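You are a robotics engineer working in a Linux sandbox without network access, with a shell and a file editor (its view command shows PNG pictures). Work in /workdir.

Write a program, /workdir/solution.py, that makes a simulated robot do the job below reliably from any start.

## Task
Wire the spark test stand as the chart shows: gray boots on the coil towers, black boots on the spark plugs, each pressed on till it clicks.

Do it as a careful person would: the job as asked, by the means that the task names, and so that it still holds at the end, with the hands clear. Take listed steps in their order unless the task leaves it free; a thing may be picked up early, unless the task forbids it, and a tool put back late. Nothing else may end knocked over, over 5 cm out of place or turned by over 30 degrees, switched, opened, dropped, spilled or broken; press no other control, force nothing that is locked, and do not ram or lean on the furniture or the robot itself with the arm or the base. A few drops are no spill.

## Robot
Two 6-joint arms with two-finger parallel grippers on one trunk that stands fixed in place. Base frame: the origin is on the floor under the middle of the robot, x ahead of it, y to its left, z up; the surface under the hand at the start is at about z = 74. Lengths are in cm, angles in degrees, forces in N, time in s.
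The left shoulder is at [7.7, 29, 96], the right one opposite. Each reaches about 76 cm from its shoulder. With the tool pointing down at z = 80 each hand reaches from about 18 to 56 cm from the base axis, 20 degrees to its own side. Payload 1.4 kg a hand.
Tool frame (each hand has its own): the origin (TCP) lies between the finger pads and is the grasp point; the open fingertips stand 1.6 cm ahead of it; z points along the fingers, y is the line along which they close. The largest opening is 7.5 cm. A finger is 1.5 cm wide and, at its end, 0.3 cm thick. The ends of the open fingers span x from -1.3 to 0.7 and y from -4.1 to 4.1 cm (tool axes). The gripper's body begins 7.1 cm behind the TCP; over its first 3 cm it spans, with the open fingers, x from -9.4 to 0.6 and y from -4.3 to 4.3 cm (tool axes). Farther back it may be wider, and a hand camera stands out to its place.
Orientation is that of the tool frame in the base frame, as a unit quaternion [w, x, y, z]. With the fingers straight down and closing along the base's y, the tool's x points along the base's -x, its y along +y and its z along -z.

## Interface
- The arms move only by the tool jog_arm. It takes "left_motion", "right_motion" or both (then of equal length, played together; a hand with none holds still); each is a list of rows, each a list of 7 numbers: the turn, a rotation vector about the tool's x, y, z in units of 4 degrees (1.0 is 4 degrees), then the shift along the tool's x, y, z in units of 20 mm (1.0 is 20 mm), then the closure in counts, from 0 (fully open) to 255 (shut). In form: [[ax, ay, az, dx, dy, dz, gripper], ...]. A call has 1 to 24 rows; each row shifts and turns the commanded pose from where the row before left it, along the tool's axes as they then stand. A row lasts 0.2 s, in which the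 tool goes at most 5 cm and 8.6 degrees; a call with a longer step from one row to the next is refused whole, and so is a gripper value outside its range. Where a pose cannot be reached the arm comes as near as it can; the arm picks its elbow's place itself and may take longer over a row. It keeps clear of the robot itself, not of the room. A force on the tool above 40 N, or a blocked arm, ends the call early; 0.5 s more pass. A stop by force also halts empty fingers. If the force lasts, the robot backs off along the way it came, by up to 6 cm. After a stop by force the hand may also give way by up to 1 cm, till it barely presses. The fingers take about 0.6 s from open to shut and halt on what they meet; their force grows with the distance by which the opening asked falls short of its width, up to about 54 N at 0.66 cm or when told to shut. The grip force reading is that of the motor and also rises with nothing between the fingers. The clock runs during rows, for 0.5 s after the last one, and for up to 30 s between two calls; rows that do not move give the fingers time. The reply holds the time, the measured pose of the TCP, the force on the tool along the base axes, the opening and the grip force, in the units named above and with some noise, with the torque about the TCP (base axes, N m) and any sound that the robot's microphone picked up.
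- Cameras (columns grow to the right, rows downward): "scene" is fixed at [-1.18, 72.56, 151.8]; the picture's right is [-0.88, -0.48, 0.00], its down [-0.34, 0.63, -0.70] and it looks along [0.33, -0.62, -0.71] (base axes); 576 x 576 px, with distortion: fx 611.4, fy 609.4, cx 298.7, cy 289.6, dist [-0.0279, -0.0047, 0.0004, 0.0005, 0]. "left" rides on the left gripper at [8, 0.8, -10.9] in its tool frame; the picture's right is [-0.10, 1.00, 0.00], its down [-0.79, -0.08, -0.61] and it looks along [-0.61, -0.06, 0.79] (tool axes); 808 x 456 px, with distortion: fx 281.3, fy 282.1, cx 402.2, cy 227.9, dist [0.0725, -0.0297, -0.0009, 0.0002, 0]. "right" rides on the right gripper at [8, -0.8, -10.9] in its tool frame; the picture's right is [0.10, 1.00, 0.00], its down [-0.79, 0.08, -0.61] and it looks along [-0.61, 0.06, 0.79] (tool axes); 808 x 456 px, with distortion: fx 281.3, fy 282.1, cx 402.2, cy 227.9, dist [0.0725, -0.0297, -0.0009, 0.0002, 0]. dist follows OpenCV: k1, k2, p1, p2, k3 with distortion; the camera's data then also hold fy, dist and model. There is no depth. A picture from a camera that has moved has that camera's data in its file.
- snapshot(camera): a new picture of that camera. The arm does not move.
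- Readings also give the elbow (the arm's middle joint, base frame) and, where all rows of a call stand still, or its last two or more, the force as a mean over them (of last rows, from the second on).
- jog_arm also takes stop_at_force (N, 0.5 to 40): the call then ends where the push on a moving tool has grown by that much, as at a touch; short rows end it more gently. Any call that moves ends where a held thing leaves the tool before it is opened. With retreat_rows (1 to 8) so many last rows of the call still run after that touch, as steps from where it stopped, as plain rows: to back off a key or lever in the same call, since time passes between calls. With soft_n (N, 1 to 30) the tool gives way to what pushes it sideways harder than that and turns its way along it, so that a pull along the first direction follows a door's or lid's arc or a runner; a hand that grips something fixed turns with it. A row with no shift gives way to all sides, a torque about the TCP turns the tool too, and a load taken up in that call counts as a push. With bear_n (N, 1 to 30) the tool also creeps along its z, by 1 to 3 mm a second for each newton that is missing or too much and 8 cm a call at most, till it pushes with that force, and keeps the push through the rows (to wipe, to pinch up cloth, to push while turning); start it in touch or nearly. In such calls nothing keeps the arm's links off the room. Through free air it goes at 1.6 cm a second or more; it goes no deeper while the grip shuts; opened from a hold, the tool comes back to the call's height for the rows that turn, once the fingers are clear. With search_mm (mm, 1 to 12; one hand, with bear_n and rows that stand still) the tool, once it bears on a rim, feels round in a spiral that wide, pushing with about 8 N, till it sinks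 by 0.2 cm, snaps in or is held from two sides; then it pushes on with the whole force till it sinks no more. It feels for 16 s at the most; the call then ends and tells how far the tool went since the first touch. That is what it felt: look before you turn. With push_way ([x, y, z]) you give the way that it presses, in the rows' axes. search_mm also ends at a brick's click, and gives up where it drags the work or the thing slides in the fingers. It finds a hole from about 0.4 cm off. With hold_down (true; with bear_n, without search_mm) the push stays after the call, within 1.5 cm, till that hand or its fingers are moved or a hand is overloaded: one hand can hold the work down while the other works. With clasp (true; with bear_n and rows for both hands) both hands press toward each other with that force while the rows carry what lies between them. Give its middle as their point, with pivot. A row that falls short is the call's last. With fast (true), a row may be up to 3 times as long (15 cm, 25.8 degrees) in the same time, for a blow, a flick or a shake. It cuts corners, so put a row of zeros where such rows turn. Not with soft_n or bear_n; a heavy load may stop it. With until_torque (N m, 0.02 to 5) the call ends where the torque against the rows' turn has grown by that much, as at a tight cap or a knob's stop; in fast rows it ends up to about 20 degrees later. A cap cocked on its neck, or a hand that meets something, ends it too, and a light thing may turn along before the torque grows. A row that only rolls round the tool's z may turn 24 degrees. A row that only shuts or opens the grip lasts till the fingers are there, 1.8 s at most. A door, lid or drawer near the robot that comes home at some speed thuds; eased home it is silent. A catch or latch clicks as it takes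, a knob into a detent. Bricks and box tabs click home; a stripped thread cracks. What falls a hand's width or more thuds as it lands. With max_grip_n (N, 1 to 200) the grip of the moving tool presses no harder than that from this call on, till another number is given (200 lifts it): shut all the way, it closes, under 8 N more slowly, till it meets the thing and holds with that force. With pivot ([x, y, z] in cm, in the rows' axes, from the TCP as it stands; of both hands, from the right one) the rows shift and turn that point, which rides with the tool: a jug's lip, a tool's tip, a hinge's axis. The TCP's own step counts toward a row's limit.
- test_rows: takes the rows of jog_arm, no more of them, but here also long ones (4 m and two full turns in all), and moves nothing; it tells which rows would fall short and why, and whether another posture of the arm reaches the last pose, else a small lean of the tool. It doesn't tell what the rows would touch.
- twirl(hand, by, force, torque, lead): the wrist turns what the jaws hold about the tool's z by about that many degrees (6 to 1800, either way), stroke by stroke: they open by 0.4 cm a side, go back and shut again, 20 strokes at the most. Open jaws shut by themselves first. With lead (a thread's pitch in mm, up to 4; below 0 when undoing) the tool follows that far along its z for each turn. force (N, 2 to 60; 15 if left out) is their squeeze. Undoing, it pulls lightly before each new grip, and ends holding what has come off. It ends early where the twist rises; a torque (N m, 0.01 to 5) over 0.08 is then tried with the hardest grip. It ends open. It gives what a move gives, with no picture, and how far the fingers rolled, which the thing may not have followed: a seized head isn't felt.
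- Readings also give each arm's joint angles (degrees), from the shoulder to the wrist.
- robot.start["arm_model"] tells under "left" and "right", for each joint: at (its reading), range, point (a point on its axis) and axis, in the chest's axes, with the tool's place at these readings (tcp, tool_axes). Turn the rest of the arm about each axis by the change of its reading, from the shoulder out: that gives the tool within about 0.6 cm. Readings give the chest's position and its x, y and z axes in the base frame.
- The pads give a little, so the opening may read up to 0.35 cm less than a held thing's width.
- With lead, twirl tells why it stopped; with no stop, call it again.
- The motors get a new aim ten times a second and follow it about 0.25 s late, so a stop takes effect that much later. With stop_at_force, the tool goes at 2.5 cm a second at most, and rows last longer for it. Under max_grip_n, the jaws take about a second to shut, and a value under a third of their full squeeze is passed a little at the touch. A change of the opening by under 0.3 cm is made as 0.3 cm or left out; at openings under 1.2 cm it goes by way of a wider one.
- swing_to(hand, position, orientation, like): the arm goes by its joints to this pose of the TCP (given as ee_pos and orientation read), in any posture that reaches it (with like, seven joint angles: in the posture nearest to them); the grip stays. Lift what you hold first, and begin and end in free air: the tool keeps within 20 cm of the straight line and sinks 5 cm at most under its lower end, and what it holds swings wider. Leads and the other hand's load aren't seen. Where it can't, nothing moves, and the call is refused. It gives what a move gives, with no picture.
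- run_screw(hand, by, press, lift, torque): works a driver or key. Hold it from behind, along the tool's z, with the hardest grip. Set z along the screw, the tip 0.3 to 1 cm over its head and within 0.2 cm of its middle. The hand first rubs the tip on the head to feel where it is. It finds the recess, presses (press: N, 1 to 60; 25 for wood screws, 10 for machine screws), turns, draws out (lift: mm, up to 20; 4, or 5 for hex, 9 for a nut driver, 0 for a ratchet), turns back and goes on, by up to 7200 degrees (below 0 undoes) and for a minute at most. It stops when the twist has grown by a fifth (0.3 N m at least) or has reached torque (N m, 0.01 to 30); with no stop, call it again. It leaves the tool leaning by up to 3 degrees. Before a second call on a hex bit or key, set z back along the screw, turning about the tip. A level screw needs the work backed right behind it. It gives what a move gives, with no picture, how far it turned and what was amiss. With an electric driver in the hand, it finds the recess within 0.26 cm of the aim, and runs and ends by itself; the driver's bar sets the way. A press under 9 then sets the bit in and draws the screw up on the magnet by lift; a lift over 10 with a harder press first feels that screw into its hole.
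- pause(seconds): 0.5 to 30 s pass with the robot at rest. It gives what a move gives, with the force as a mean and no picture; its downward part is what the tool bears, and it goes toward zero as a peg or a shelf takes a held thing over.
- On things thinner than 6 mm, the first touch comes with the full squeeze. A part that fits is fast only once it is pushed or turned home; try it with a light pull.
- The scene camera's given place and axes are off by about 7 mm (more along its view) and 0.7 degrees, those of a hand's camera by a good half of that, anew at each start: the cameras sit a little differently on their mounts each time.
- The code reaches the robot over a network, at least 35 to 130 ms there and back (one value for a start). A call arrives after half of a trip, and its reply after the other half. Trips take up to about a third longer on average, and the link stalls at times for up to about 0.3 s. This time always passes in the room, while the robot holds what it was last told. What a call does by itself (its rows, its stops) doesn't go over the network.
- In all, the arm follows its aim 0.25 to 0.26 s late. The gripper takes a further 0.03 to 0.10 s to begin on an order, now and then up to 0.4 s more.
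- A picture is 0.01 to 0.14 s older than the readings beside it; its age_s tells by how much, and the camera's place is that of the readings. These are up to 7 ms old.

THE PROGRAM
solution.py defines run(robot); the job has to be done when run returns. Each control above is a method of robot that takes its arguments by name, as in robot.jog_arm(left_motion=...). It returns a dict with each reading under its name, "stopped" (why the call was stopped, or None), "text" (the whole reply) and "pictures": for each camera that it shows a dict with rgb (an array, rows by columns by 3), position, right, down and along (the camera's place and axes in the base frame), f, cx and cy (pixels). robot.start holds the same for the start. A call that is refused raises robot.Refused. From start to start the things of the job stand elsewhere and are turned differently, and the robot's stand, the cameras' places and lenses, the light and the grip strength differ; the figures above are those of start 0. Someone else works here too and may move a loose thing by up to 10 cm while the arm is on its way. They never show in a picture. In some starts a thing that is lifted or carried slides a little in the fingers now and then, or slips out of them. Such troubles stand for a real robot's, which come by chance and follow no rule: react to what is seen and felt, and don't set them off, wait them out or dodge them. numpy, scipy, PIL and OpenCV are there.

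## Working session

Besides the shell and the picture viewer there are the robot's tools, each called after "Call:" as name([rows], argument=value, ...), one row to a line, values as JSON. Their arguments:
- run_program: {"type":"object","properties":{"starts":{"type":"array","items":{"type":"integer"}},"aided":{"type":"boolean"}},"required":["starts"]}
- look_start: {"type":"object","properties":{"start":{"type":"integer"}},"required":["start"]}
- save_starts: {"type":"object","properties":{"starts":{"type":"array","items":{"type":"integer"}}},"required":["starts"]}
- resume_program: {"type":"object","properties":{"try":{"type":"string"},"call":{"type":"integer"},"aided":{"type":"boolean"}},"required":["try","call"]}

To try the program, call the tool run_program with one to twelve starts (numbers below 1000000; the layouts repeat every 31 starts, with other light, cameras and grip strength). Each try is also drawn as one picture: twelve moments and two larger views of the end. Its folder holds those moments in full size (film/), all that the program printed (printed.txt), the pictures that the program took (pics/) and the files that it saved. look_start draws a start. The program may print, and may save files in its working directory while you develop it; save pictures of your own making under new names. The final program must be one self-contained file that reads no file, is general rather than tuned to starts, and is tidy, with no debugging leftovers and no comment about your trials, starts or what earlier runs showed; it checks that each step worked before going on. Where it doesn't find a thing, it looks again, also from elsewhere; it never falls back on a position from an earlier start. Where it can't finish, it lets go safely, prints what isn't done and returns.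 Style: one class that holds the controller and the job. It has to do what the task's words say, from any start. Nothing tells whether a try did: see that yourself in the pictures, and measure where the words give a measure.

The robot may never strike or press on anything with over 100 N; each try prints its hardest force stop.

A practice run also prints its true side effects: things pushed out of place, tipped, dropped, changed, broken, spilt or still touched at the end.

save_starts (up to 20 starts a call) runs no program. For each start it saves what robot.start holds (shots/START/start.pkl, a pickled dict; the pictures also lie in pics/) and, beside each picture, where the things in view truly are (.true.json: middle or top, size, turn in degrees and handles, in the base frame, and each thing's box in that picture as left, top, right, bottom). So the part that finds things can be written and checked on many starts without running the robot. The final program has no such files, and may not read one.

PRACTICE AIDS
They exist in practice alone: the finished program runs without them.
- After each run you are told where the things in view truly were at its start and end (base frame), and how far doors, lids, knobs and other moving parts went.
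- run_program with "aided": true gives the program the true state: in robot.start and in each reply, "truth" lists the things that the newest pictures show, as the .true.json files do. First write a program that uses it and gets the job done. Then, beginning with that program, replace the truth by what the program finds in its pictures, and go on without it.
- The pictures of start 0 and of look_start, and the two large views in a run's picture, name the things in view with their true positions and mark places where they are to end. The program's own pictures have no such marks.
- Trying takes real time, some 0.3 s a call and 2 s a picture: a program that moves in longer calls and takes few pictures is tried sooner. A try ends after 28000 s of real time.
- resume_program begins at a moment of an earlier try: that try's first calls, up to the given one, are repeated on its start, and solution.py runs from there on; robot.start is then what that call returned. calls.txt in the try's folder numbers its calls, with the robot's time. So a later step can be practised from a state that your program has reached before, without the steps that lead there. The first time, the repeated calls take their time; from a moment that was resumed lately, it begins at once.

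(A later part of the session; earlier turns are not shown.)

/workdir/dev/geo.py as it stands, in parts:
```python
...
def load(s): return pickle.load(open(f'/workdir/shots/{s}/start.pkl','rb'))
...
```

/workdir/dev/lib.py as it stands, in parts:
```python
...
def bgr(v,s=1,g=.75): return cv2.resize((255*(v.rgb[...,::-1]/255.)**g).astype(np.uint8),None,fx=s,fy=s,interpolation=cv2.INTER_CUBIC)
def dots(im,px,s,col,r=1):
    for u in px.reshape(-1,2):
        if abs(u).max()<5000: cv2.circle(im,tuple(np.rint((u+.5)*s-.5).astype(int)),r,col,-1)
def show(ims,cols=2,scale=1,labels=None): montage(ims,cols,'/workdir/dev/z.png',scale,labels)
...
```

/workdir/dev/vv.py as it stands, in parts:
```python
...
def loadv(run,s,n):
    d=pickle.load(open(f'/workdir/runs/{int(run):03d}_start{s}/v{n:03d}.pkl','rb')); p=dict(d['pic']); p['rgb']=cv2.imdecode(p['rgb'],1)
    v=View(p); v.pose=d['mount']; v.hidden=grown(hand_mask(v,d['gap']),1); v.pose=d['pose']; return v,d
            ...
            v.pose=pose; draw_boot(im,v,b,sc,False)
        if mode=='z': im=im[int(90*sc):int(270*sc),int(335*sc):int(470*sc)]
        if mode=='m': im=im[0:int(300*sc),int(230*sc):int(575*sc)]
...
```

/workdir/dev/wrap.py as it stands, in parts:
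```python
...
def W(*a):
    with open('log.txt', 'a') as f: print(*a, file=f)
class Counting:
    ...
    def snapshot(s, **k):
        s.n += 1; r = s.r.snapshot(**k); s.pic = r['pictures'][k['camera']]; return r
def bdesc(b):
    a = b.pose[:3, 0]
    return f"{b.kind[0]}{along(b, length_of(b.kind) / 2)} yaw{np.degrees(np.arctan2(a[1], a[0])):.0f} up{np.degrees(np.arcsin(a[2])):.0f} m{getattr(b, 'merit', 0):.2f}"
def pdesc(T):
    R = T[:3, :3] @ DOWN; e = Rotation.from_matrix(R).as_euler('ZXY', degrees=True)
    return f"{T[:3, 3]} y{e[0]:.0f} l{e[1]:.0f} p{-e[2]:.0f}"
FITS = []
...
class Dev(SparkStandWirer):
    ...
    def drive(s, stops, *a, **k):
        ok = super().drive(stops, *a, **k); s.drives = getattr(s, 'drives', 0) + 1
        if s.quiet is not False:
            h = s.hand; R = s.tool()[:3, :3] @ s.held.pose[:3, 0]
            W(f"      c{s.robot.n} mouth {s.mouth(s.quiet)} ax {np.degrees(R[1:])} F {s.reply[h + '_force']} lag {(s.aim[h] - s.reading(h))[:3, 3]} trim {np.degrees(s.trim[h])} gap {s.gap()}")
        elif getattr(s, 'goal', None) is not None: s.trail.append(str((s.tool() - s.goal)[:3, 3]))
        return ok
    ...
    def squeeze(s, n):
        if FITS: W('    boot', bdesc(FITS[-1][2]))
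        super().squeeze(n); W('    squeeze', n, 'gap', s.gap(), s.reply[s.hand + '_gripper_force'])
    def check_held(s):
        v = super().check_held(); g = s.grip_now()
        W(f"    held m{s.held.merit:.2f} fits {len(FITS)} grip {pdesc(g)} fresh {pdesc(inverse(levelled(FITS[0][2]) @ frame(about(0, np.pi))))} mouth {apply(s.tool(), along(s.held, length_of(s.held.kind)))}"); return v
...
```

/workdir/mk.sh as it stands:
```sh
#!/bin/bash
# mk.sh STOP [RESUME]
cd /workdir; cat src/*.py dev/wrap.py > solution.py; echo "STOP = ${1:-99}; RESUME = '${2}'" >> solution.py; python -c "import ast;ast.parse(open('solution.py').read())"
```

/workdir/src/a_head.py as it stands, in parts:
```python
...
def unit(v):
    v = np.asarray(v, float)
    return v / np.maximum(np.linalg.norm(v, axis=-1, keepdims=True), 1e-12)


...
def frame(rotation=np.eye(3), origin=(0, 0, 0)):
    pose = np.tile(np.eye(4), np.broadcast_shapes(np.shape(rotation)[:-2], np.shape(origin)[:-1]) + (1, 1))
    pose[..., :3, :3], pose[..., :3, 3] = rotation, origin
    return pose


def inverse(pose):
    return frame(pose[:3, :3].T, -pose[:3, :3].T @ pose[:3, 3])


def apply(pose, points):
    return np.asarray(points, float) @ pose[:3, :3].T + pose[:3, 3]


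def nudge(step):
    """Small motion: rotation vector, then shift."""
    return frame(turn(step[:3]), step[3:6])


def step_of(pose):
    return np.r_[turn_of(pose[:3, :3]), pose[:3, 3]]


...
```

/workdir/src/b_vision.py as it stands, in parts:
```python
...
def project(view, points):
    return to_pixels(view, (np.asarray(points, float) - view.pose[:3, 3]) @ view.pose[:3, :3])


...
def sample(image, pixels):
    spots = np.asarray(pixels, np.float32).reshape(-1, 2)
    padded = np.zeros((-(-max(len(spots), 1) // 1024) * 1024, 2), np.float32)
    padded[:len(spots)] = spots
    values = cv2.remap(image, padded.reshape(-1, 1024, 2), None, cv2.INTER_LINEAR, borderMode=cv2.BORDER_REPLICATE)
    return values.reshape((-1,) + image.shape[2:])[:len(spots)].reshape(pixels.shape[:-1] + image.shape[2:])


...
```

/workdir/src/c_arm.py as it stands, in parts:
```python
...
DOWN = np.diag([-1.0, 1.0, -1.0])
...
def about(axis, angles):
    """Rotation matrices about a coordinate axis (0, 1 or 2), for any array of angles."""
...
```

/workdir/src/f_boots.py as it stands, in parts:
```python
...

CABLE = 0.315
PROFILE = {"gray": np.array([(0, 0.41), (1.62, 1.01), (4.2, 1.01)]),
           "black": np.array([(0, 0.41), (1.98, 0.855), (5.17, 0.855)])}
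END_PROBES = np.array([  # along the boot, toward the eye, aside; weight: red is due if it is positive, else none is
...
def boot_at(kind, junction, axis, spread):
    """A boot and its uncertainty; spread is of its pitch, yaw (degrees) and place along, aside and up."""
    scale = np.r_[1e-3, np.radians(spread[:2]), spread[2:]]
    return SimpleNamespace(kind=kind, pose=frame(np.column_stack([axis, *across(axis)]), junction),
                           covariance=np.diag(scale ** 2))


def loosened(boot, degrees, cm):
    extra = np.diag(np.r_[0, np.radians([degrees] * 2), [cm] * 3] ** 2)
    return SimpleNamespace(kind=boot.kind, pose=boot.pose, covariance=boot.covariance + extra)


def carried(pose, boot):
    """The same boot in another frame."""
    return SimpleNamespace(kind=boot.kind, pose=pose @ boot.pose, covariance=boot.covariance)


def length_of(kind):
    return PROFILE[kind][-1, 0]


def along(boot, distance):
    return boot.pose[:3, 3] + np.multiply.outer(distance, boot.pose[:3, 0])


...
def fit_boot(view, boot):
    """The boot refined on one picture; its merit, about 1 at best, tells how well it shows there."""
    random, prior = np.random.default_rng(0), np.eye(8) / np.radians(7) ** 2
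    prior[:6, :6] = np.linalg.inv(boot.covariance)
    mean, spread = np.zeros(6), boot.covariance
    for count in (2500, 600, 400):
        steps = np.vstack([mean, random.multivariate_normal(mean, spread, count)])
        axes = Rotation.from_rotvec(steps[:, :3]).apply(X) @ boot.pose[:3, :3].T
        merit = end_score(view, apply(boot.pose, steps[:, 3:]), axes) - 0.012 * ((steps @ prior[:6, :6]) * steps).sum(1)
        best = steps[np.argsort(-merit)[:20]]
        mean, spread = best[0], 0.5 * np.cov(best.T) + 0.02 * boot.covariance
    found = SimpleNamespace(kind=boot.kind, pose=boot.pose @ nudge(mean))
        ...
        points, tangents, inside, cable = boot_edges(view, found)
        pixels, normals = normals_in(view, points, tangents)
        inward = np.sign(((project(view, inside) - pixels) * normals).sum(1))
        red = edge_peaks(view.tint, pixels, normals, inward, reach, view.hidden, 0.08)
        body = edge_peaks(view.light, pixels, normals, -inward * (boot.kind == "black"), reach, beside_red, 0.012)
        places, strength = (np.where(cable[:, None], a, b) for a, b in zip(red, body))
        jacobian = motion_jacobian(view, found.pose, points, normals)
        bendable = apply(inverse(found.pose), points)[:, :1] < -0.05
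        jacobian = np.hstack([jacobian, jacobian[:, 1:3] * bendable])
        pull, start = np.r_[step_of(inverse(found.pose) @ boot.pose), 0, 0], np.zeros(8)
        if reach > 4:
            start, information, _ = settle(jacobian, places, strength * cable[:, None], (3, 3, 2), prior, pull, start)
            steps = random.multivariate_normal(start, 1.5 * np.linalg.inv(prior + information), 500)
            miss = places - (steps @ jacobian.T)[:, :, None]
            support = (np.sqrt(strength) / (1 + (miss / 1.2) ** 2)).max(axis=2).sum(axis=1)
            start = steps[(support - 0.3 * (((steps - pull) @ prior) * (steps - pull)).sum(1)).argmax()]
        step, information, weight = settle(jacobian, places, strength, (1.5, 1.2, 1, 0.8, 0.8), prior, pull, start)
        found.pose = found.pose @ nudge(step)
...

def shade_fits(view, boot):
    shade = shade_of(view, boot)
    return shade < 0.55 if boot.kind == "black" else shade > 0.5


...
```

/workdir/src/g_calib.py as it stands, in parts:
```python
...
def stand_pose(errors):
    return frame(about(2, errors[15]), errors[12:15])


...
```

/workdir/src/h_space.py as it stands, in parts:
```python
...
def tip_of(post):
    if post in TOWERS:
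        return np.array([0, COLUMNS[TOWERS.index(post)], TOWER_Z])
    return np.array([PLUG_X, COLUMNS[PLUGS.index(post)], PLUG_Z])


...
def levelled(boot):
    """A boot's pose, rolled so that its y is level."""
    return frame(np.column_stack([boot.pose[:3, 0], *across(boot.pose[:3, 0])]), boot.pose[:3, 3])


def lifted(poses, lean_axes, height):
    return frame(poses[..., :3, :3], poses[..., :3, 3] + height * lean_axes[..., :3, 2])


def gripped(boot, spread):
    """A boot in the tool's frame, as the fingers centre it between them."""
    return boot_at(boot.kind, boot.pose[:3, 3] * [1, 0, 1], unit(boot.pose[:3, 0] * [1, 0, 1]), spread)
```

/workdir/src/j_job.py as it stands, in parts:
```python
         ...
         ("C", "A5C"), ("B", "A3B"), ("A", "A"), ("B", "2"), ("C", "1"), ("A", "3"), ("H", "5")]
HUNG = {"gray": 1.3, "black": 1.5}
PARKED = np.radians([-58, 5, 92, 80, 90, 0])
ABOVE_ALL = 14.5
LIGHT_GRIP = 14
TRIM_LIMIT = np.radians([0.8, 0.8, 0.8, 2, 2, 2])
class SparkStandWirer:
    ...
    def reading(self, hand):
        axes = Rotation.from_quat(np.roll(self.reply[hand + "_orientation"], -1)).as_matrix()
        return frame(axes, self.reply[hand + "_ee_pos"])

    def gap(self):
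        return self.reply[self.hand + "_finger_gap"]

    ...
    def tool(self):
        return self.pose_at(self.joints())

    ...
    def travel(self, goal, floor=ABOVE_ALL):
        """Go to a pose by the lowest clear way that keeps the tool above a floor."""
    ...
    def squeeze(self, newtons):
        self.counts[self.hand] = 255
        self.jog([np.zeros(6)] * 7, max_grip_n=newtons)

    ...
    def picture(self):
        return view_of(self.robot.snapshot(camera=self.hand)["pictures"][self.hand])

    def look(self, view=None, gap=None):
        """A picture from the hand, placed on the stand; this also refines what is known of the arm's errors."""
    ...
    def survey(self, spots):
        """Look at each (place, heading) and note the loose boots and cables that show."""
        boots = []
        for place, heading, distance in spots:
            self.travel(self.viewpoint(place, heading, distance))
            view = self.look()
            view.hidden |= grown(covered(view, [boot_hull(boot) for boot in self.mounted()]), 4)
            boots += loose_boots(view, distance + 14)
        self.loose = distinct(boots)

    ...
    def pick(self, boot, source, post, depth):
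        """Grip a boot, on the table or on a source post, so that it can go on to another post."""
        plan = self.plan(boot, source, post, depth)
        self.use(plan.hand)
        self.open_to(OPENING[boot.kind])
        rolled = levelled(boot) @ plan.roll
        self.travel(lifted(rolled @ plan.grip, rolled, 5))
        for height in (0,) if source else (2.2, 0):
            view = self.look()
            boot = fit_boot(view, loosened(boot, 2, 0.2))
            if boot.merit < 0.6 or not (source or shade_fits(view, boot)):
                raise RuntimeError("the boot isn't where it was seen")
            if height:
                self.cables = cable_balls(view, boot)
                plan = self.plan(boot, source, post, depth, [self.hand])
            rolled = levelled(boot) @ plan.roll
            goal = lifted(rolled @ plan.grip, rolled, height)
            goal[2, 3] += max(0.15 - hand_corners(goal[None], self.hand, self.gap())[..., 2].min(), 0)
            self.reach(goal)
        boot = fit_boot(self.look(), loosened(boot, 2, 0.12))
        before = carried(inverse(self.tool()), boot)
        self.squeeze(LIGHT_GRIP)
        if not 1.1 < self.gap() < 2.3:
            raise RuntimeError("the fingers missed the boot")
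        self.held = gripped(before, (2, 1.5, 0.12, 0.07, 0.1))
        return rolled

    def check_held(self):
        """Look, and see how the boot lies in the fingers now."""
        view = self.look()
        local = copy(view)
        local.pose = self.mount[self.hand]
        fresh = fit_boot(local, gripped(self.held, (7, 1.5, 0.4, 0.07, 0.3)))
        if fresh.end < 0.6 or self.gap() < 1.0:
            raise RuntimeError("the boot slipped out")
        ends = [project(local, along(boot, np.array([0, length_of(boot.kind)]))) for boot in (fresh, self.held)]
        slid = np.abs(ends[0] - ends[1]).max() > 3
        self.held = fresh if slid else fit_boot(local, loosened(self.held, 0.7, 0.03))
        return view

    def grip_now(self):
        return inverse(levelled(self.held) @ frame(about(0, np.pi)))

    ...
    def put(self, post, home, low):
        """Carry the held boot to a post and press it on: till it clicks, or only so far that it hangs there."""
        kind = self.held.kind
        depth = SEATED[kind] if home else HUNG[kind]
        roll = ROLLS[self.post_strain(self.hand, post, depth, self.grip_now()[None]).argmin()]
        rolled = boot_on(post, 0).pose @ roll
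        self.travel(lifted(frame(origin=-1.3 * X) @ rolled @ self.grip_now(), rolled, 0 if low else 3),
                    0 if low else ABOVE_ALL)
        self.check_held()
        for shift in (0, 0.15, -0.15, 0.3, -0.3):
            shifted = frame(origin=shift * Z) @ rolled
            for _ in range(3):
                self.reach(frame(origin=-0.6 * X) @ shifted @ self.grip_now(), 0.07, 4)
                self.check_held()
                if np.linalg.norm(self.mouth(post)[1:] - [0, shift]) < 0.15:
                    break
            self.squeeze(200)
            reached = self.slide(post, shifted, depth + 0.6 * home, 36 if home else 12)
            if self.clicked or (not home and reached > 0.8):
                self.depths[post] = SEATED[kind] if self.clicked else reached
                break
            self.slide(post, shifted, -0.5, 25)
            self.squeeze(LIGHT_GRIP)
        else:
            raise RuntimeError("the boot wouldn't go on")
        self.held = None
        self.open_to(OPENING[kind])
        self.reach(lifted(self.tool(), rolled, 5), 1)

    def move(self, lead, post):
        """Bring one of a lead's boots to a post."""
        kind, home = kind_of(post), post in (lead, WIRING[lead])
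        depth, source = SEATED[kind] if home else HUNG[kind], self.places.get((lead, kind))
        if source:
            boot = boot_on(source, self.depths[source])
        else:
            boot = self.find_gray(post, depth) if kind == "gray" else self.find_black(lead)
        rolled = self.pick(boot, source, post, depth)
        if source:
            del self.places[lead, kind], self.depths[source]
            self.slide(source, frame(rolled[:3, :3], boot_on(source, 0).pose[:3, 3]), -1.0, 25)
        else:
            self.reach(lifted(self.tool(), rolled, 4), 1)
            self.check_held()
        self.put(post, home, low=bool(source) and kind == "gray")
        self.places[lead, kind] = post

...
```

View /workdir/dev/z.png

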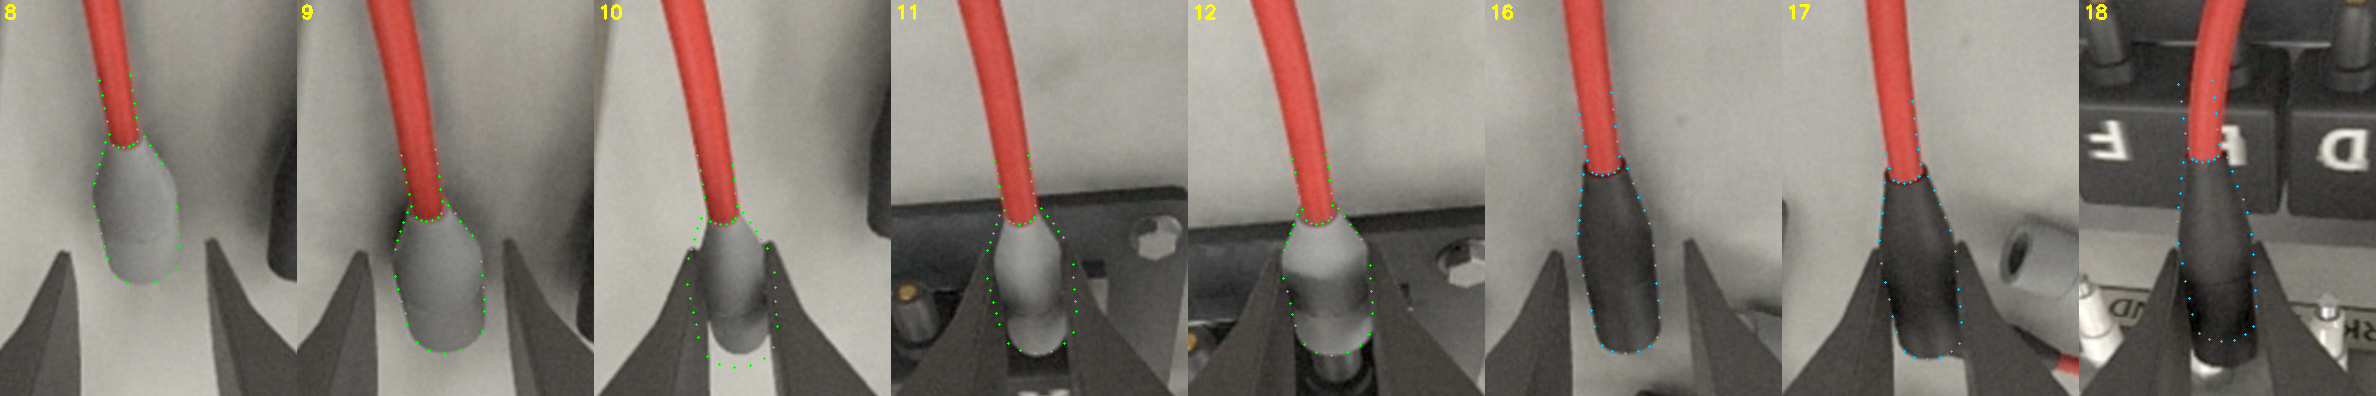

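```bash
cd /workdir; python - <<'E'
import json
d=json.load(open('shots/6/pics/000_scene.true.json'))
for t in d['things']:
    if 'boot' not in t['name'] and 'lead' not in t['name']: print(t)
d=json.load(open('shots/6/pics/000_left.true.json'))
for t in d['things']:
    if 'boot' not in t['name'] and 'lead' not in t['name']: print(t)
E
grep -n "slide" -A14 runs/015_start6/log.txt | sed -n 1,20p | cut -c1-150;  grep -n "slide" -A14 runs/015_start0/log.txt | sed -n 1,70p | cut -c1-110 | grep -v "look\|reach\|held" | tail -32
```

```text
41:    slide A 1.3
42-      c32 mouth [-0.22  0.04  0.02] ax [-0.19  0.08] F [-5.3, 2.7, 1.1] lag [ 0.01  0.01 -0.01] trim [-0.04  0.01 -0.03  0.03  0.1  -0.05] gap 1.91
43-      c33 mouth [-0.09  0.05 -0.02] ax [-0.06 -0.26] F [-4.2, 1.8, 1.8] lag [ 0.28 -0.01  0.02] trim [-0.06  0.03 -0.03  0.01  0.03  0.03] gap 1.91
44-      c34 mouth [-0.02  0.07 -0.03] ax [ 0.05 -0.26] F [0.1, -1.8, 1.9] lag [ 0.65 -0.07  0.11] trim [-0.05 -0.07  0.13 -0.2  -0.    0.08] gap 1.91
45-      c35 mouth [ 0.02  0.09 -0.02] ax [-0.2  -0.28] F [-2.1, -1.5, 1.7] lag [ 1.   -0.15  0.18] trim [-0.03 -0.16  0.27 -0.41 -0.03  0.08] gap 1.9
46-      c36 mouth [0.06 0.07 0.02] ax [-0.15 -0.16] F [-5.9, 3.0, 2.0] lag [ 1.33 -0.18  0.23] trim [ 0.03 -0.19  0.34 -0.53  0.04  0.22] gap 1.91
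47-      c37 mouth [0.35 0.07 0.13] ax [0.17 0.42] F [-6.4, 1.5, 2.1] lag [ 1.4  -0.23  0.22] trim [ 0.02 -0.25  0.49 -0.76 -0.05  0.3 ] gap 1.91
48-      c38 mouth [0.44 0.12 0.1 ] ax [-0.04  0.05] F [-6.4, 0.0, 5.2] lag [ 1.66 -0.3   0.21] trim [-0.03 -0.12  0.37 -0.71 -0.26  0.23] gap 1.91
49-      c39 mouth [0.52 0.16 0.09] ax [-0.18 -0.42] F [-7.0, -0.2, 5.2] lag [ 1.99 -0.41  0.26] trim [-0.04 -0.08  0.41 -0.86 -0.41  0.27] gap 1.91
50-      c40 mouth [0.69 0.12 0.14] ax [-0.04  0.04] F [-2.6, 0.1, 2.4] lag [ 2.24 -0.45  0.28] trim [ 0.05 -0.08  0.56 -1.16 -0.34  0.43] gap 1.91
51-      c41 mouth [0.96 0.15 0.14] ax [0.19 0.51] F [-9.9, 1.2, 5.4] lag [ 2.54 -0.53  0.37] trim [ 0.04 -0.01  0.61 -1.35 -0.47  0.48] gap 1.91
52-      c42 mouth [1.04 0.18 0.1 ] ax [-0.03 -0.21] F [-12.6, 1.7, 9.2] lag [ 2.8  -0.62  0.36] trim [ 0.    0.15  0.44 -1.27 -0.73  0.42] gap 1.91
53-      c43 mouth [1.11 0.15 0.11] ax [-0.37 -0.11] F [-14.0, 3.4, 9.9] lag [ 3.3  -0.7   0.48] trim [ 0.05  0.17  0.55 -1.54 -0.81  0.51] gap 1.91
54-      c44 mouth [0.83 0.04 0.13] ax [-0.62 -0.69] F [-1.5, 2.0, 2.1] lag [ 0.28  0.11 -0.04] trim [ 0.07  0.2   0.63 -1.76 -0.88  0.71] gap 1.91
55-    reach c46 [-1.03 13.96  9.69] y-0 l-0 p18 [ 0.09 -0.44 -0.46] F [2.4, -0.9, -1.1]
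--
87:    slide 5 1.5
88-      c77 mouth [-3.26  1.24 -0.75] ax [ 0.13 -1.56] F [6.6, -3.5, -0.3] lag [ 0.16 -0.42  0.21] trim [-0.09  0.8  -0.8   1.24 -0.53  0.72] gap 1.6
89-      c78 mouth [-3.22  0.05 -0.37] ax [ 0.07 -0.33] F [4.2, -1.8, -1.9] lag [ 0.15 -0.27  0.2 ] trim [ 0.31  0.64 -0.8   0.81 -0.54  1.09] gap 1.6
90-      c79 mouth [-2.97  0.06 -0.24] ax [-0.05  0.48] F [3.2, -2.3, -0.9] lag [ 0.27 -0.28  0.2 ] trim [ 0.27 -0.18  0.53 -0.01 -0.72  1.04] gap 1.6
47:    slide A 1.3
48-      c40 mouth [-0.26  0.03 -0.02] ax [ 0.11 -0.19] F [0.8, -0.8, -0.2] lag [ 0.21 -0.07  0.12] trim [ 0.1
49-      c41 mouth [ 0.08  0.05 -0.01] ax [0.11 0.19] F [-0.6, 0.2, 0.3] lag [ 0.2  -0.11  0.18] trim [ 0.2  -
50-      c42 mouth [0.42 0.06 0.01] ax [0.26 0.45] F [-2.3, -1.0, 0.5] lag [ 0.24 -0.14  0.2 ] trim [ 0.25 -0.
51-      c43 mouth [0.83 0.02 0.09] ax [0.25 0.46] F [-2.8, -0.3, 1.1] lag [ 0.21 -0.12  0.13] trim [ 0.24 -0.
52-      c44 mouth [1.16 0.06 0.03] ax [-0.11 -0.01] F [-2.9, -0.4, 1.5] lag [ 0.27 -0.18  0.15] trim [ 0.18 -
53-      c45 mouth [ 1.26 -0.03 -0.06] ax [-0.27 -0.63] F [-15.0, 0.4, 17.2] lag [ 0.52 -0.13  0.2 ] trim [ 0.
54-      c46 mouth [ 1.37 -0.12 -0.08] ax [-0.26 -0.38] F [-13.8, -1.2, 17.9] lag [ 0.77 -0.08  0.41] trim [ 0
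55-      c47 mouth [ 1.33 -0.28 -0.1 ] ax [-0.46 -0.49] F [-8.5, -0.3, 12.0] lag [0.03 0.14 0.01] trim [ 0.27 
57-== op 1 D->5 c49 t82 real 146
58-    travel c50 t86 l [-2.85 20.48 11.48] y-0 l0 p-0 err [0.26 0.07 0.01] q [  2.  19. 112.  51.  93.   3.]
60-    loose b[-3.26 18.17  0.89] yaw11 up-0 m1.04; g[-3.11 11.7   1.05] yaw2 up-1 m1.01; b[ 4.86 27.89  0.83]
61-    plan b[-3.26 18.17  0.89] yaw11 up-0 m1.04 -> left cost 0.08 grip [3.02 0.   0.88] y-0 l0 p5 cpu 0.6
--
82:    slide 5 1.5
83-      c71 mouth [-0.29 -0.06 -0.02] ax [0.13 0.15] F [-3.7, 2.1, 0.2] lag [0.03 0.03 0.05] trim [ 0.04 -0.0
84-      c72 mouth [ 0.08 -0.02 -0.01] ax [0.13 0.28] F [-3.0, 1.9, 0.1] lag [0.05 0.02 0.06] trim [ 0.01  0.0
85-      c73 mouth [ 0.5  -0.02  0.06] ax [0.13 0.3 ] F [-3.5, 2.3, -0.5] lag [0.02 0.02 0.  ] trim [-0.01  0.
86-      c74 mouth [0.62 0.06 0.05] ax [-0.25 -0.49] F [-3.7, 3.0, -0.7] lag [ 0.29 -0.05 -0.05] trim [-0.03  
87-      c75 mouth [0.7  0.06 0.04] ax [-0.04 -0.72] F [-4.7, 1.9, 1.3] lag [ 0.65 -0.12 -0.08] trim [-0.04  0
88-      c76 mouth [0.79 0.08 0.04] ax [ 0.16 -0.37] F [-4.3, 1.1, 1.4] lag [ 0.97 -0.21 -0.06] trim [ 0.   -0
89-      c77 mouth [0.87 0.08 0.07] ax [ 0.3  -0.38] F [-6.5, 1.1, 0.0] lag [ 1.3  -0.27 -0.1 ] trim [ 0.05 -0
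90-      c78 mouth [0.93 0.05 0.05] ax [0.37 0.09] F [-1.4, -1.7, 2.9] lag [ 1.77 -0.39  0.05] trim [ 0.07 -0.
91-      c79 mouth [0.98 0.05 0.08] ax [0.51 0.08] F [-6.5, 2.1, 0.9] lag [ 2.11 -0.44  0.03] trim [ 0.08 -0.4
92-      c80 mouth [1.09 0.08 0.05] ax [0.51 0.08] F [-12.8, 4.0, -0.1] lag [ 2.39 -0.52  0.07] trim [ 0.06 -0
93-      c81 mouth [1.59 0.05 0.1 ] ax [0.71 0.78] F [-2.2, -0.1, 0.7] lag [ 2.4  -0.56  0.09] trim [ 0.05 -0.
94-      c82 mouth [1.44 0.03 0.11] ax [0.6  0.32] F [-3.0, 1.4, -1.8] lag [ 0.14  0.02 -0.03] trim [ 0.01 -0.
96-== op 2 D->D c84 t126 real 233
```

```bash
cd /workdir; python - <<'E'
import re
p='src/f_boots.py'; s=open(p).read()
s=s.replace('''    random, prior = np.random.default_rng(0), np.eye(8) / np.radians(7) ** 2
    prior[:6, :6] = np.linalg.inv(boot.covariance)''','''    random, prior = np.random.default_rng(0), np.diag(np.r_[np.ones(6), 0.12, 0.12, 0.6, 0.7] ** -2)
    prior[:6, :6] = np.linalg.inv(boot.covariance)  # the other unknowns: the cable's bend, and how blur swells outlines''')
s=s.replace('''        jacobian = np.hstack([jacobian, jacobian[:, 1:3] * bendable])
        pull, start = np.r_[step_of(inverse(found.pose) @ boot.pose), 0, 0], np.zeros(8)''','''        jacobian = np.c_[jacobian, jacobian[:, 1:3] * bendable, inward * cable, inward * ~cable]
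        pull, start = np.r_[step_of(inverse(found.pose) @ boot.pose), np.zeros(4)], np.zeros(10)''')
s=s.replace('''def shade_fits(''','''def rim_pixels(view, boot, station, radius, squash=1.0):
    """Pixels of the near side of a circle about the boot's axis; the middle one faces the eye."""
    axis, angles = boot.pose[:3, 0], np.linspace(-0.8, 0.8, 9)[:, None]
    aside = unit(np.cross(axis, view.pose[:3, 3] - along(boot, station)))
    return project(view, along(boot, station) + radius * (np.cos(angles) * np.cross(aside, axis) + squash * np.sin(angles) * aside))


def end_pixels(view, boot):
    """Where the cable's end and the mouth's rim show in the picture."""
    return np.array([rim_pixels(view, boot, 0, CABLE)[4], rim_pixels(view, boot, *PROFILE[boot.kind][-1])[4]])


def find_cable_end(view, near):
    """The pixel where a cable that comes down the picture enters its boot, or None."""
    corner = np.rint(near).astype(int) - 45
    _, labels = cv2.connectedComponents(view.red[corner[1]:corner[1] + 80, corner[0]:corner[0] + 90].astype(np.uint8))
    rows, columns = np.mgrid[:80, :90]
    ends = [(columns[labels == k][-6:].mean(), rows[labels == k].max()) for k in range(1, labels.max() + 1)
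            if (labels == k).sum() > 100 and rows[labels == k].max() < 79]
    ends = [end for end in ends if abs(end[0] - 45) < 10]
    if not ends:
        return None
    end, steps = corner + min(ends, key=lambda end: abs(end[1] - 45)), np.arange(-10, 10.1, 0.5)
    grid = end + np.stack(np.meshgrid(steps, steps), axis=-1)
    tint = sample(view.tint, grid)
    column = np.average(steps, weights=np.maximum(tint[8:15].mean(axis=0) - 0.3 * tint.max(), 0))
    fall = -np.diff(tint[12:, np.abs(steps - column) < 1.6].mean(axis=1))
    return end + [column, np.average(steps[13:] - 0.25, weights=np.maximum(fall - 0.3 * fall.max(), 0))]


def mouth_evidence(view, boot, squash, shifts):
    """For each shift down the picture, how clearly (0 to 1) the boot's smooth body ends at its mouth there."""
    rim, way = rim_pixels(view, boot, *PROFILE[boot.kind][-1], squash), unit(np.diff(end_pixels(view, boot), axis=0))
    spots = rim[:, None, None] + (shifts[:, None] + np.array([-8, -6, -4, -2, -1, 1, 2]))[..., None] * way
    level = np.log(sample(view.light, spots) + 20)
    edge = np.abs(level[..., 5:].sum(-1) - level[..., 3:5].sum(-1)) / 2
    return np.tanh(np.maximum(edge - 1.5 * np.abs(np.diff(level[..., :4])).max(-1), 0) / 0.15).mean(axis=0)


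def fit_held(view, boot, gap):
    """A boot in the fingers, corrected for how it has slipped; None if it is gone. All is in the tool's frame."""
    expected = end_pixels(view, boot)
    end = find_cable_end(view, expected[0])
    if end is None:
        return None
    slip = np.linalg.norm(end - expected[0])
    spread = np.array([0.012 * slip, 0.012, 0.02 * slip, 0.04, 0.012 * slip]) + 1e-3

    def moved(step):
        return carried(frame(origin=PADS) @ nudge(np.r_[0, step]) @ frame(origin=-PADS), boot)

    step, mouth, doubt = np.zeros(5), expected[1], 100.0
    for stage in range(4):
        now = end_pixels(view, moved(step))
        jacobian = np.stack([(end_pixels(view, moved(step + 1e-4 * e)) - now).ravel() / 1e-4 for e in np.eye(5)], axis=1)
        if stage == 2 and slip > 1.5:
            shifts = np.arange(-2 * slip - 3, 2 * slip + 3, 0.25)
            evidence = mouth_evidence(view, moved(step), min((gap + 0.1) / (2 * PROFILE[boot.kind][-1, 1]), 1), shifts)
            best = (evidence - 0.15 * (shifts / (slip + 2)) ** 2).argmax()
            if evidence[best] > 0.3:
                mouth, doubt = now[1] + shifts[best] * unit(now[1] - now[0]), 0.6
        weighted = jacobian.T * np.array([0.5, 0.5, 100, doubt]) ** -2
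        step = np.linalg.solve(weighted @ jacobian + np.diag(spread ** -2), weighted @ (np.r_[end, mouth] - now.ravel() + jacobian @ step))
    found = moved(step) if slip > 0.8 else copy(boot)
    found.slip = slip
    return found


def shade_fits(''')
s=s.replace('''CABLE = 0.315
''','''CABLE = 0.315
PADS = np.array([-0.2, 0, 0.7])  # where the fingers hold a boot, in the tool's frame
''')
open(p,'w').write(s)
E
cat > dev/t21.py <<'E'
from vv import *
def pd(b):
    g=inverse(levelled(b)@frame(about(0,np.pi))); R=g[:3,:3]@DOWN; e=Rotation.from_matrix(R).as_euler('ZXY',degrees=True); return f'{g[:3,3]} y{e[0]:.0f} p{-e[2]:.1f}'
ims=[];L=[]
for s in (0,3,6,9):
    held=None
    for f in sorted(glob.glob(f'/workdir/runs/015_start{s}/v*.pkl')):
        n=int(f[-7:-4]); v,d=loadv(15,s,n)
        if d['held'] is None:
            if d['fits'] and len(d['fits'])==1:
                pose,b0,b=d['fits'][0]; 
                if last is not None and np.linalg.norm(last.pose[:3,3]-b0.pose[:3,3])<1 and last.kind==b0.kind and b0.pose[2,3]<2:
                    b0=loosened(last,2,.12)
                last=fit_boot(v,b0); last.tool=v.pose@inverse(d['mount']); print(s,n,'table',b.kind,along(b,2.5)[2].round(2),'->',along(last,2.5)[2].round(2),'up',np.degrees(b.pose[2,0]).round(1),np.degrees(last.pose[2,0]).round(1))
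            else: last=None
            held=None; continue
        if held is None: held=gripped(carried(inverse(last.tool),last),(1,1,1,1,1)); print('  start',pd(held))
        v.pose=d['mount']; h=fit_held(v,held,d['gap'])
        if h is None: print(s,n,'gone'); continue
        held=h
        if h.slip>0.8:
            print(s,n,h.kind,'slip %.1f'%h.slip,pd(h))
            sc=2.2; im=bgr(v,sc,.7); dots(im,np.vstack([rim_pixels(v,h,0,CABLE),rim_pixels(v,h,*PROFILE[h.kind][-1],min(1,(d['gap']+.1)/2/PROFILE[h.kind][-1,1]))]),sc,(0,255,0),1)
            ims.append(im[int(130*sc):int(275*sc),int(360*sc):int(450*sc)]); L.append(f'{s}.{n}')
show(ims[:27],9,1,L[:27])
E
cd dev; python t21.py | cut -c1-80 | paste - - | column -t -s$'\t'
```

```text
bash: column: command not found
```

View /workdir/dev/z.png

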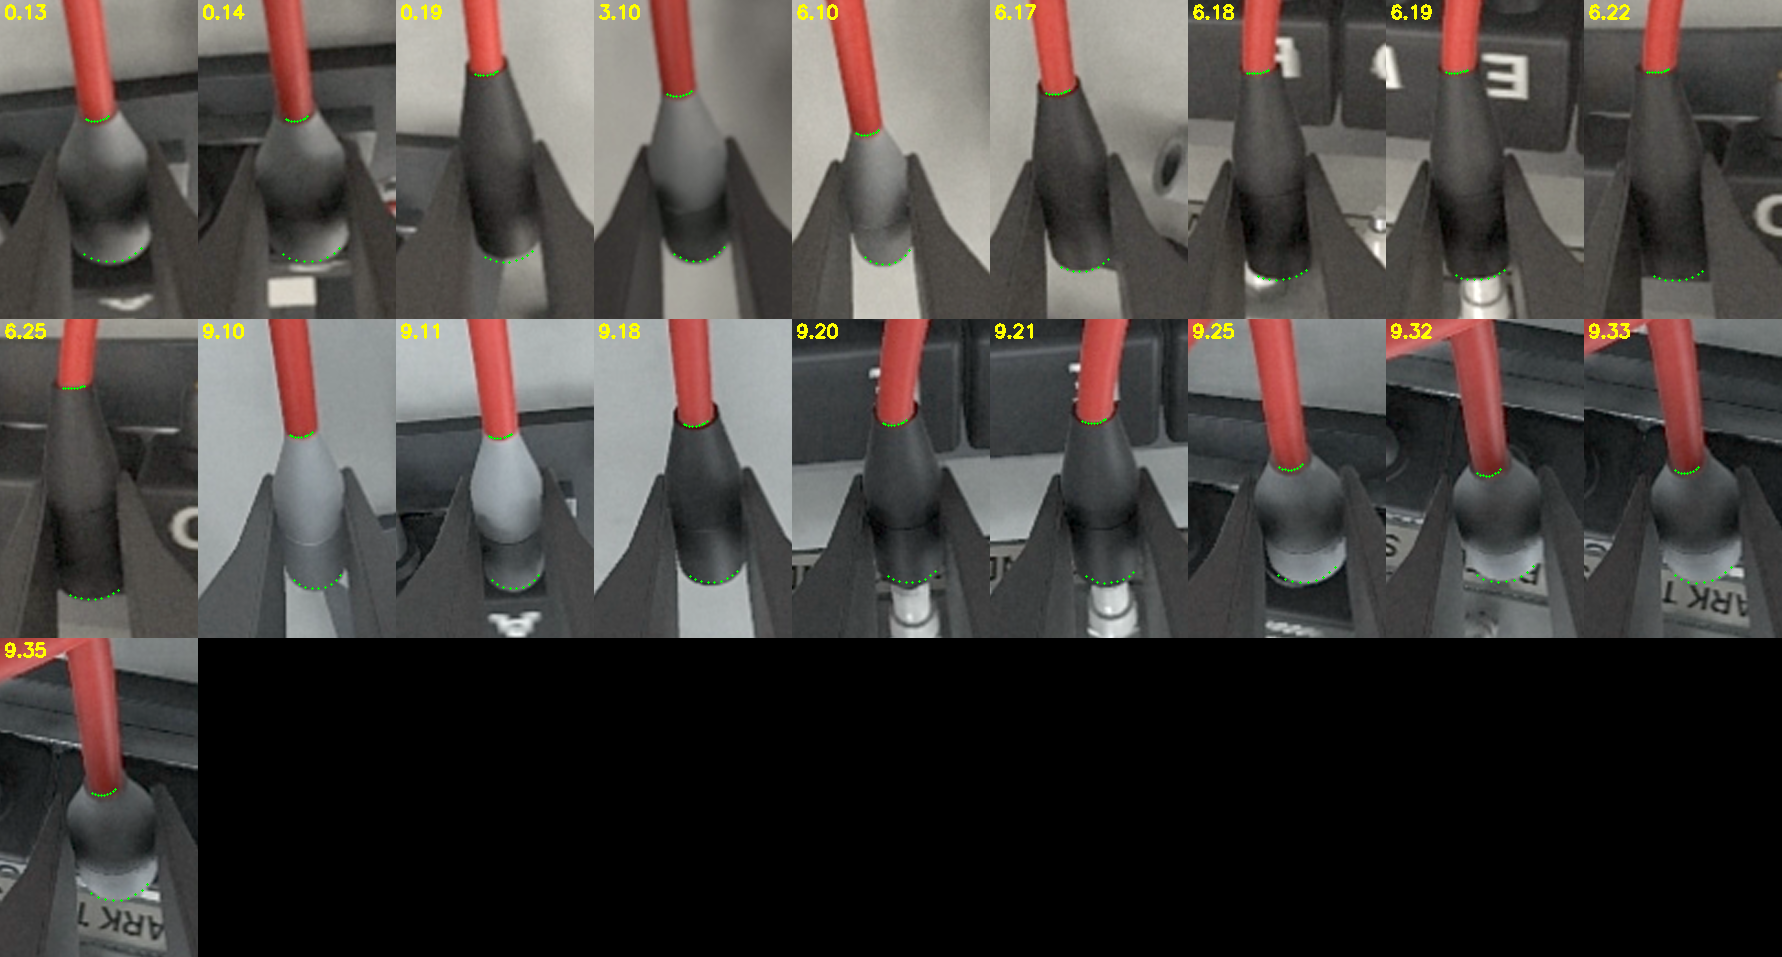

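```bash
cd /workdir/dev; python t21.py | cut -c1-80 | paste - - ; grep "held\|travel\|slide" ../runs/015_start0/log.txt | sed -n 6,16p | cut -c1-150
```

```text
0 7 table gray 1.14 -> 1.11 up -0.2 0.1	0 8 table gray 1.15 -> 1.12 up -0.6 -0.1
0 9 table gray 1.15 -> 1.09 up -1.1 -0.7	  start [ 2.11 -0.    0.74] y0 p14.5
0 13 gray slip 0.9 [ 2.1  -0.01  0.73] y0 p14.9	0 14 gray slip 0.9 [ 2.1  -0.04  0.73] y0 p14.9
0 16 table black 0.92 -> 0.85 up -1.7 -1.1	0 17 table black 1.16 -> 0.98 up -1.0 -0.0
0 18 table black 1.12 -> 0.97 up -2.2 -1.1	  start [ 2.9  -0.    0.92] y0 p8.4
0 19 black slip 1.3 [2.92 0.02 0.93] y-0 p7.9	0 22 table gray 3.64 -> 3.6 up -1.4 -1.0
3 7 table gray 1.09 -> 1.04 up -1.0 -0.7	3 8 table gray 1.14 -> 1.08 up -1.8 -1.0
3 9 table gray 1.15 -> 1.09 up -2.3 -1.7	  start [ 2.49 -0.    0.73] y0 p11.1
3 10 gray slip 1.1 [ 2.48 -0.    0.72] y0 p11.7	6 7 table gray 1.07 -> 1.02 up -1.1 -0.6
6 8 table gray 1.17 -> 1.07 up -1.6 -0.9	6 9 table gray 1.19 -> 1.1 up -1.8 -1.1
  start [ 2.14 -0.    0.86] y0 p17.8	6 10 gray slip 1.8 [ 2.1  -0.01  0.84] y0 p19.0
6 14 table black 0.93 -> 0.85 up -1.9 -1.5	6 15 table black 1.01 -> 0.87 up -2.4 -1.6
6 16 table black 1.06 -> 0.92 up -2.4 -1.5	  start [ 2.98 -0.    1.07] y0 p10.3
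6 17 black slip 4.2 [2.82 0.03 0.99] y-0 p10.1	6 18 black slip 9.7 [3.06 0.01 1.04] y-0 p-3.5
6 19 black slip 0.9 [ 3.07 -0.01  1.04] y0 p-3.6	6 22 black slip 1.5 [ 3.07 -0.04  1.04] y1 p-4.4
6 25 black slip 1.8 [ 3.12 -0.04  1.04] y1 p-6.0	9 7 table gray 1.1 -> 1.04 up -1.5 -1.1
9 8 table gray 1.24 -> 1.15 up -1.1 -0.2	9 9 table gray 1.25 -> 1.15 up -2.0 -1.3
  start [ 2.44 -0.    0.68] y0 p11.0	9 10 gray slip 2.2 [2.38 0.01 0.65] y-0 p12.3
9 11 gray slip 0.9 [ 2.37 -0.    0.65] y0 p12.7	9 15 table black 1.04 -> 0.84 up -5.3 -4.6
9 16 table black 1.23 -> 0.93 up -6.6 -5.2	9 17 table black 1.29 -> 1.03 up -7.0 -5.6
  start [ 2.69 -0.    1.  ] y0 p17.2	9 18 black slip 3.4 [2.6  0.02 0.94] y-0 p18.1
9 20 black slip 0.9 [2.61 0.01 0.95] y-0 p17.7	9 21 black slip 1.2 [ 2.62 -0.02  0.95] y0 p17.3
9 23 table gray 4.06 -> 3.87 up 1.1 -0.8	9 24 table gray 3.97 -> 3.81 up 1.6 -1.3
  start [ 1.96 -0.    0.61] y0 p34.1	9 25 gray slip 6.1 [1.98 0.06 0.61] y-0 p25.8
9 32 gray slip 2.9 [1.93 0.07 0.57] y-1 p27.9	9 33 gray slip 1.5 [1.95 0.07 0.59] y-0 p26.8
9 35 gray slip 1.7 [1.93 0.05 0.57] y-0 p28.4	
    travel c13 t29 l [-2.52 25.42 15.23] y-90 l0 p-0 err [-0.12 -0.06 -0.07] q [  1.   7. 119.  58.  92. -88.]
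    travel c15 t35 l [16.48 25.42 15.23] y-90 l0 p-0 err [-0.01 -0.08  0.02] q [  1.  50.  53.  80.  92. -88.]
    travel c17 t46 l [-6.66 16.28  6.83] y-101 l0 p18 err [-0.04  0.09  0.2 ] q [  9.   9. 136.  39.  74. -91.]
    held m0.75 fits 1 grip [2.16 0.01 0.68] y0 l-0 p16 fresh [2.16 0.01 0.68] y0 l-0 p16 mouth [-7.05 14.23  4.97]
    travel c27 t60 l [-3.34 14.01  7.44] y0 l-0 p16 err [ 0.01 -0.11 -0.05] q [ 15.  11. 133.  23.  97.  16.]
    held m1.04 fits 1 grip [ 2.1  -0.02  0.99] y0 l-0 p25 fresh [ 2.1  -0.02  0.99] y0 l-0 p25 mouth [-1.47 14.09  6.23]
    held m0.94 fits 1 grip [ 1.76 -0.14  1.33] y-2 l1 p30 fresh [ 1.76 -0.14  1.33] y-2 l1 p30 mouth [-0.55 14.21  3.2 ]
    held m0.90 fits 1 grip [1.79 0.02 1.5 ] y1 l-1 p39 fresh [1.79 0.02 1.5 ] y1 l-1 p39 mouth [-0.86 13.88  3.21]
    held m0.90 fits 1 grip [ 1.6  -0.1   1.67] y-1 l1 p43 fresh [ 1.6  -0.1   1.67] y-1 l1 p43 mouth [-0.61 14.11  3.4 ]
    slide A 1.3
    travel c50 t86 l [-2.85 20.48 11.48] y-0 l0 p-0 err [0.26 0.07 0.01] q [  2.  19. 112.  51.  93.   3.]
```

```bash
cd /workdir; python - <<'E'
p='src/j_job.py'; s=open(p).read()
a=s.index('    def check_held(self):'); b=s.index('    def grip_now(self):')
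s=s[:a]+'''    def check_held(self):
        """Look, and see how the boot lies in the fingers now."""
        view = self.look()
        view.pose = self.mount[self.hand]
        self.held = fit_held(view, self.held, self.gap()) if self.gap() > 0.7 else None
        if not self.held:
            raise RuntimeError("the boot slipped out")

'''+s[b:]
s=s.replace('''            boot = fit_boot(view, loosened(boot, 2, 0.2))
''','''            boot = fit_boot(view, loosened(boot, 2, 0.2) if source else on_table(view, boot, 0.3))
''').replace('''        boot = fit_boot(self.look(), loosened(boot, 2, 0.12))
''','''        view = self.look()
        boot = fit_boot(view, loosened(boot, 2, 0.12) if source else on_table(view, boot, 0.2))
''')
s=s.replace('''        self.squeeze(LIGHT_GRIP)
        if not 1.1 < self.gap() < 2.3:''','''        self.squeeze(GRIP)
        if not 0.8 < self.gap() < 2.3:''').replace('LIGHT_GRIP = 14','GRIP = 200').replace('''            self.squeeze(200)
''','').replace('''            self.squeeze(LIGHT_GRIP)
''','')
s=s.replace('HUNG = {"gray": 1.3, "black": 1.5}','HUNG = {"gray": 1.7, "black": 1.8}').replace('36 if home else 12','36 if home else 16')
s=s.replace('''        self.travel(lifted(frame(origin=-1.3 * X) @ rolled @ self.grip_now(), rolled, 0 if low else 3),
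                    0 if low else ABOVE_ALL)
''','''        before = frame(origin=-1.3 * X) @ rolled @ self.grip_now()
        if kind == "gray":
            if not low:
                self.travel(frame(origin=[-1, 10 * np.sign(tip_of(post)[1]), 1.5]) @ before, 0)
            self.travel(before, 0)
        else:
            self.travel(lifted(before, rolled, 3))
''')
open(p,'w').write(s)
p='src/f_boots.py'; s=open(p).read()
s=s.replace('''def carried(''','''def on_table(view, boot, doubt):
    """A boot moved along the line of sight till it lies on the table."""
    eye, middle = view.pose[:3, 3], along(boot, 2.5)
    shift = (middle - eye) * (PROFILE[boot.kind][-1, 1] + 0.03 - middle[2]) / (middle - eye)[2]
    return boot_at(boot.kind, boot.pose[:3, 3] + shift, boot.pose[:3, 0], (3, 3, doubt, doubt, 0.09))


def carried(''')
open(p,'w').write(s)
p='dev/wrap.py'; s=open(p).read()
s=s.replace("s.pic = r['pictures'][k['camera']]; return r","s.pic = r['pictures'][k['camera']]; s.truth = r.get('truth'); return r")
a=s.index('    def check_held(s):'); b=s.index('    def move(s')
s=s[:a]+'''    def versus(s, b):
        T = s.robot.truth
        if not T: return ''
        T = [t for t in (T['things'] if isinstance(T, dict) else T) if t['name'] == b.kind + ' boot']
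        if not T: return ''
        b = carried(stand_pose(s.errors), b); c = along(b, length_of(b.kind) / 2); t = min(T, key=lambda t: np.linalg.norm(c - t['centre']))
        return f"| est-true {c - t['centre']} up {np.degrees(np.arcsin(b.pose[2, 0])):.1f} tilt {t.get('tilt')}"
    def check_held(s):
        super().check_held(); g = s.grip_now(); s.pending['held'] = s.held
        W(f"    held slip {s.held.slip:.1f} grip {pdesc(g)} mouth {apply(s.tool(), along(s.held, length_of(s.held.kind)))} {s.versus(carried(s.tool(), s.held))}")
'''+s[b:]
s=s.replace("if FITS: W('    boot', bdesc(FITS[-1][2]))","if FITS: W('    boot', bdesc(FITS[-1][2]), s.versus(FITS[-1][2]))")
s=s.replace(''' lag {(s.aim[h] - s.reading(h))[:3, 3]} trim {np.degrees(s.trim[h])} gap {s.gap()}")''',''' lag {(s.aim[h] - s.reading(h))[:3, 3]} gap {s.gap()}")''')
open(p,'w').write(s)
p='dev/vv.py'; s=open(p).read()
s=s.replace("        if mode=='z': im","        if d['held'] is not None:\n            v.pose=d['mount']; h=d['held']; dots(im,np.vstack([rim_pixels(v,h,0,CABLE),rim_pixels(v,h,*PROFILE[h.kind][-1])]),sc,(0,255,0),1)\n        if mode=='z': im")
open(p,'w').write(s)
E
./mk.sh 4; cat dev/mock.py | head -30
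```

```text
# offline smoke test: ideal arm, canned pictures
import pickle,sys,os,time
os.makedirs('/tmp/mock',exist_ok=True); os.chdir('/tmp/mock'); open('log.txt','w')
exec(open('/workdir/solution.py').read())
class R:
    class Refused(Exception): pass
    def __init__(s):
        s.start=pickle.load(open('/workdir/shots/0/start.pkl','rb')); s.r=dict(s.start)
    def jog_arm(s,**k):
        for h in HANDS:
            if h+'_motion' in k:
                T=frame(Rotation.from_quat(np.roll(s.r[h+'_orientation'],-1)).as_matrix(),s.r[h+'_ee_pos'])
                for row in k[h+'_motion']:
                    assert np.linalg.norm(row[:3])*4<8.6 and np.linalg.norm(row[3:6])*2<5,row
                    T=T@nudge(np.array(row[:6])*np.repeat([np.radians(4),2],3))
                s.r=dict(s.r); s.r[h+'_orientation']=np.roll(Rotation.from_matrix(T[:3,:3]).as_quat(),1); s.r[h+'_ee_pos']=T[:3,3]; s.r[h+'_finger_gap']=max(7.5*(1-row[6]/255),1.8); s.r['stopped']=None; s.r['text']='t:'
        return s.r
    def snapshot(s,camera): return s.start
run(R())
```

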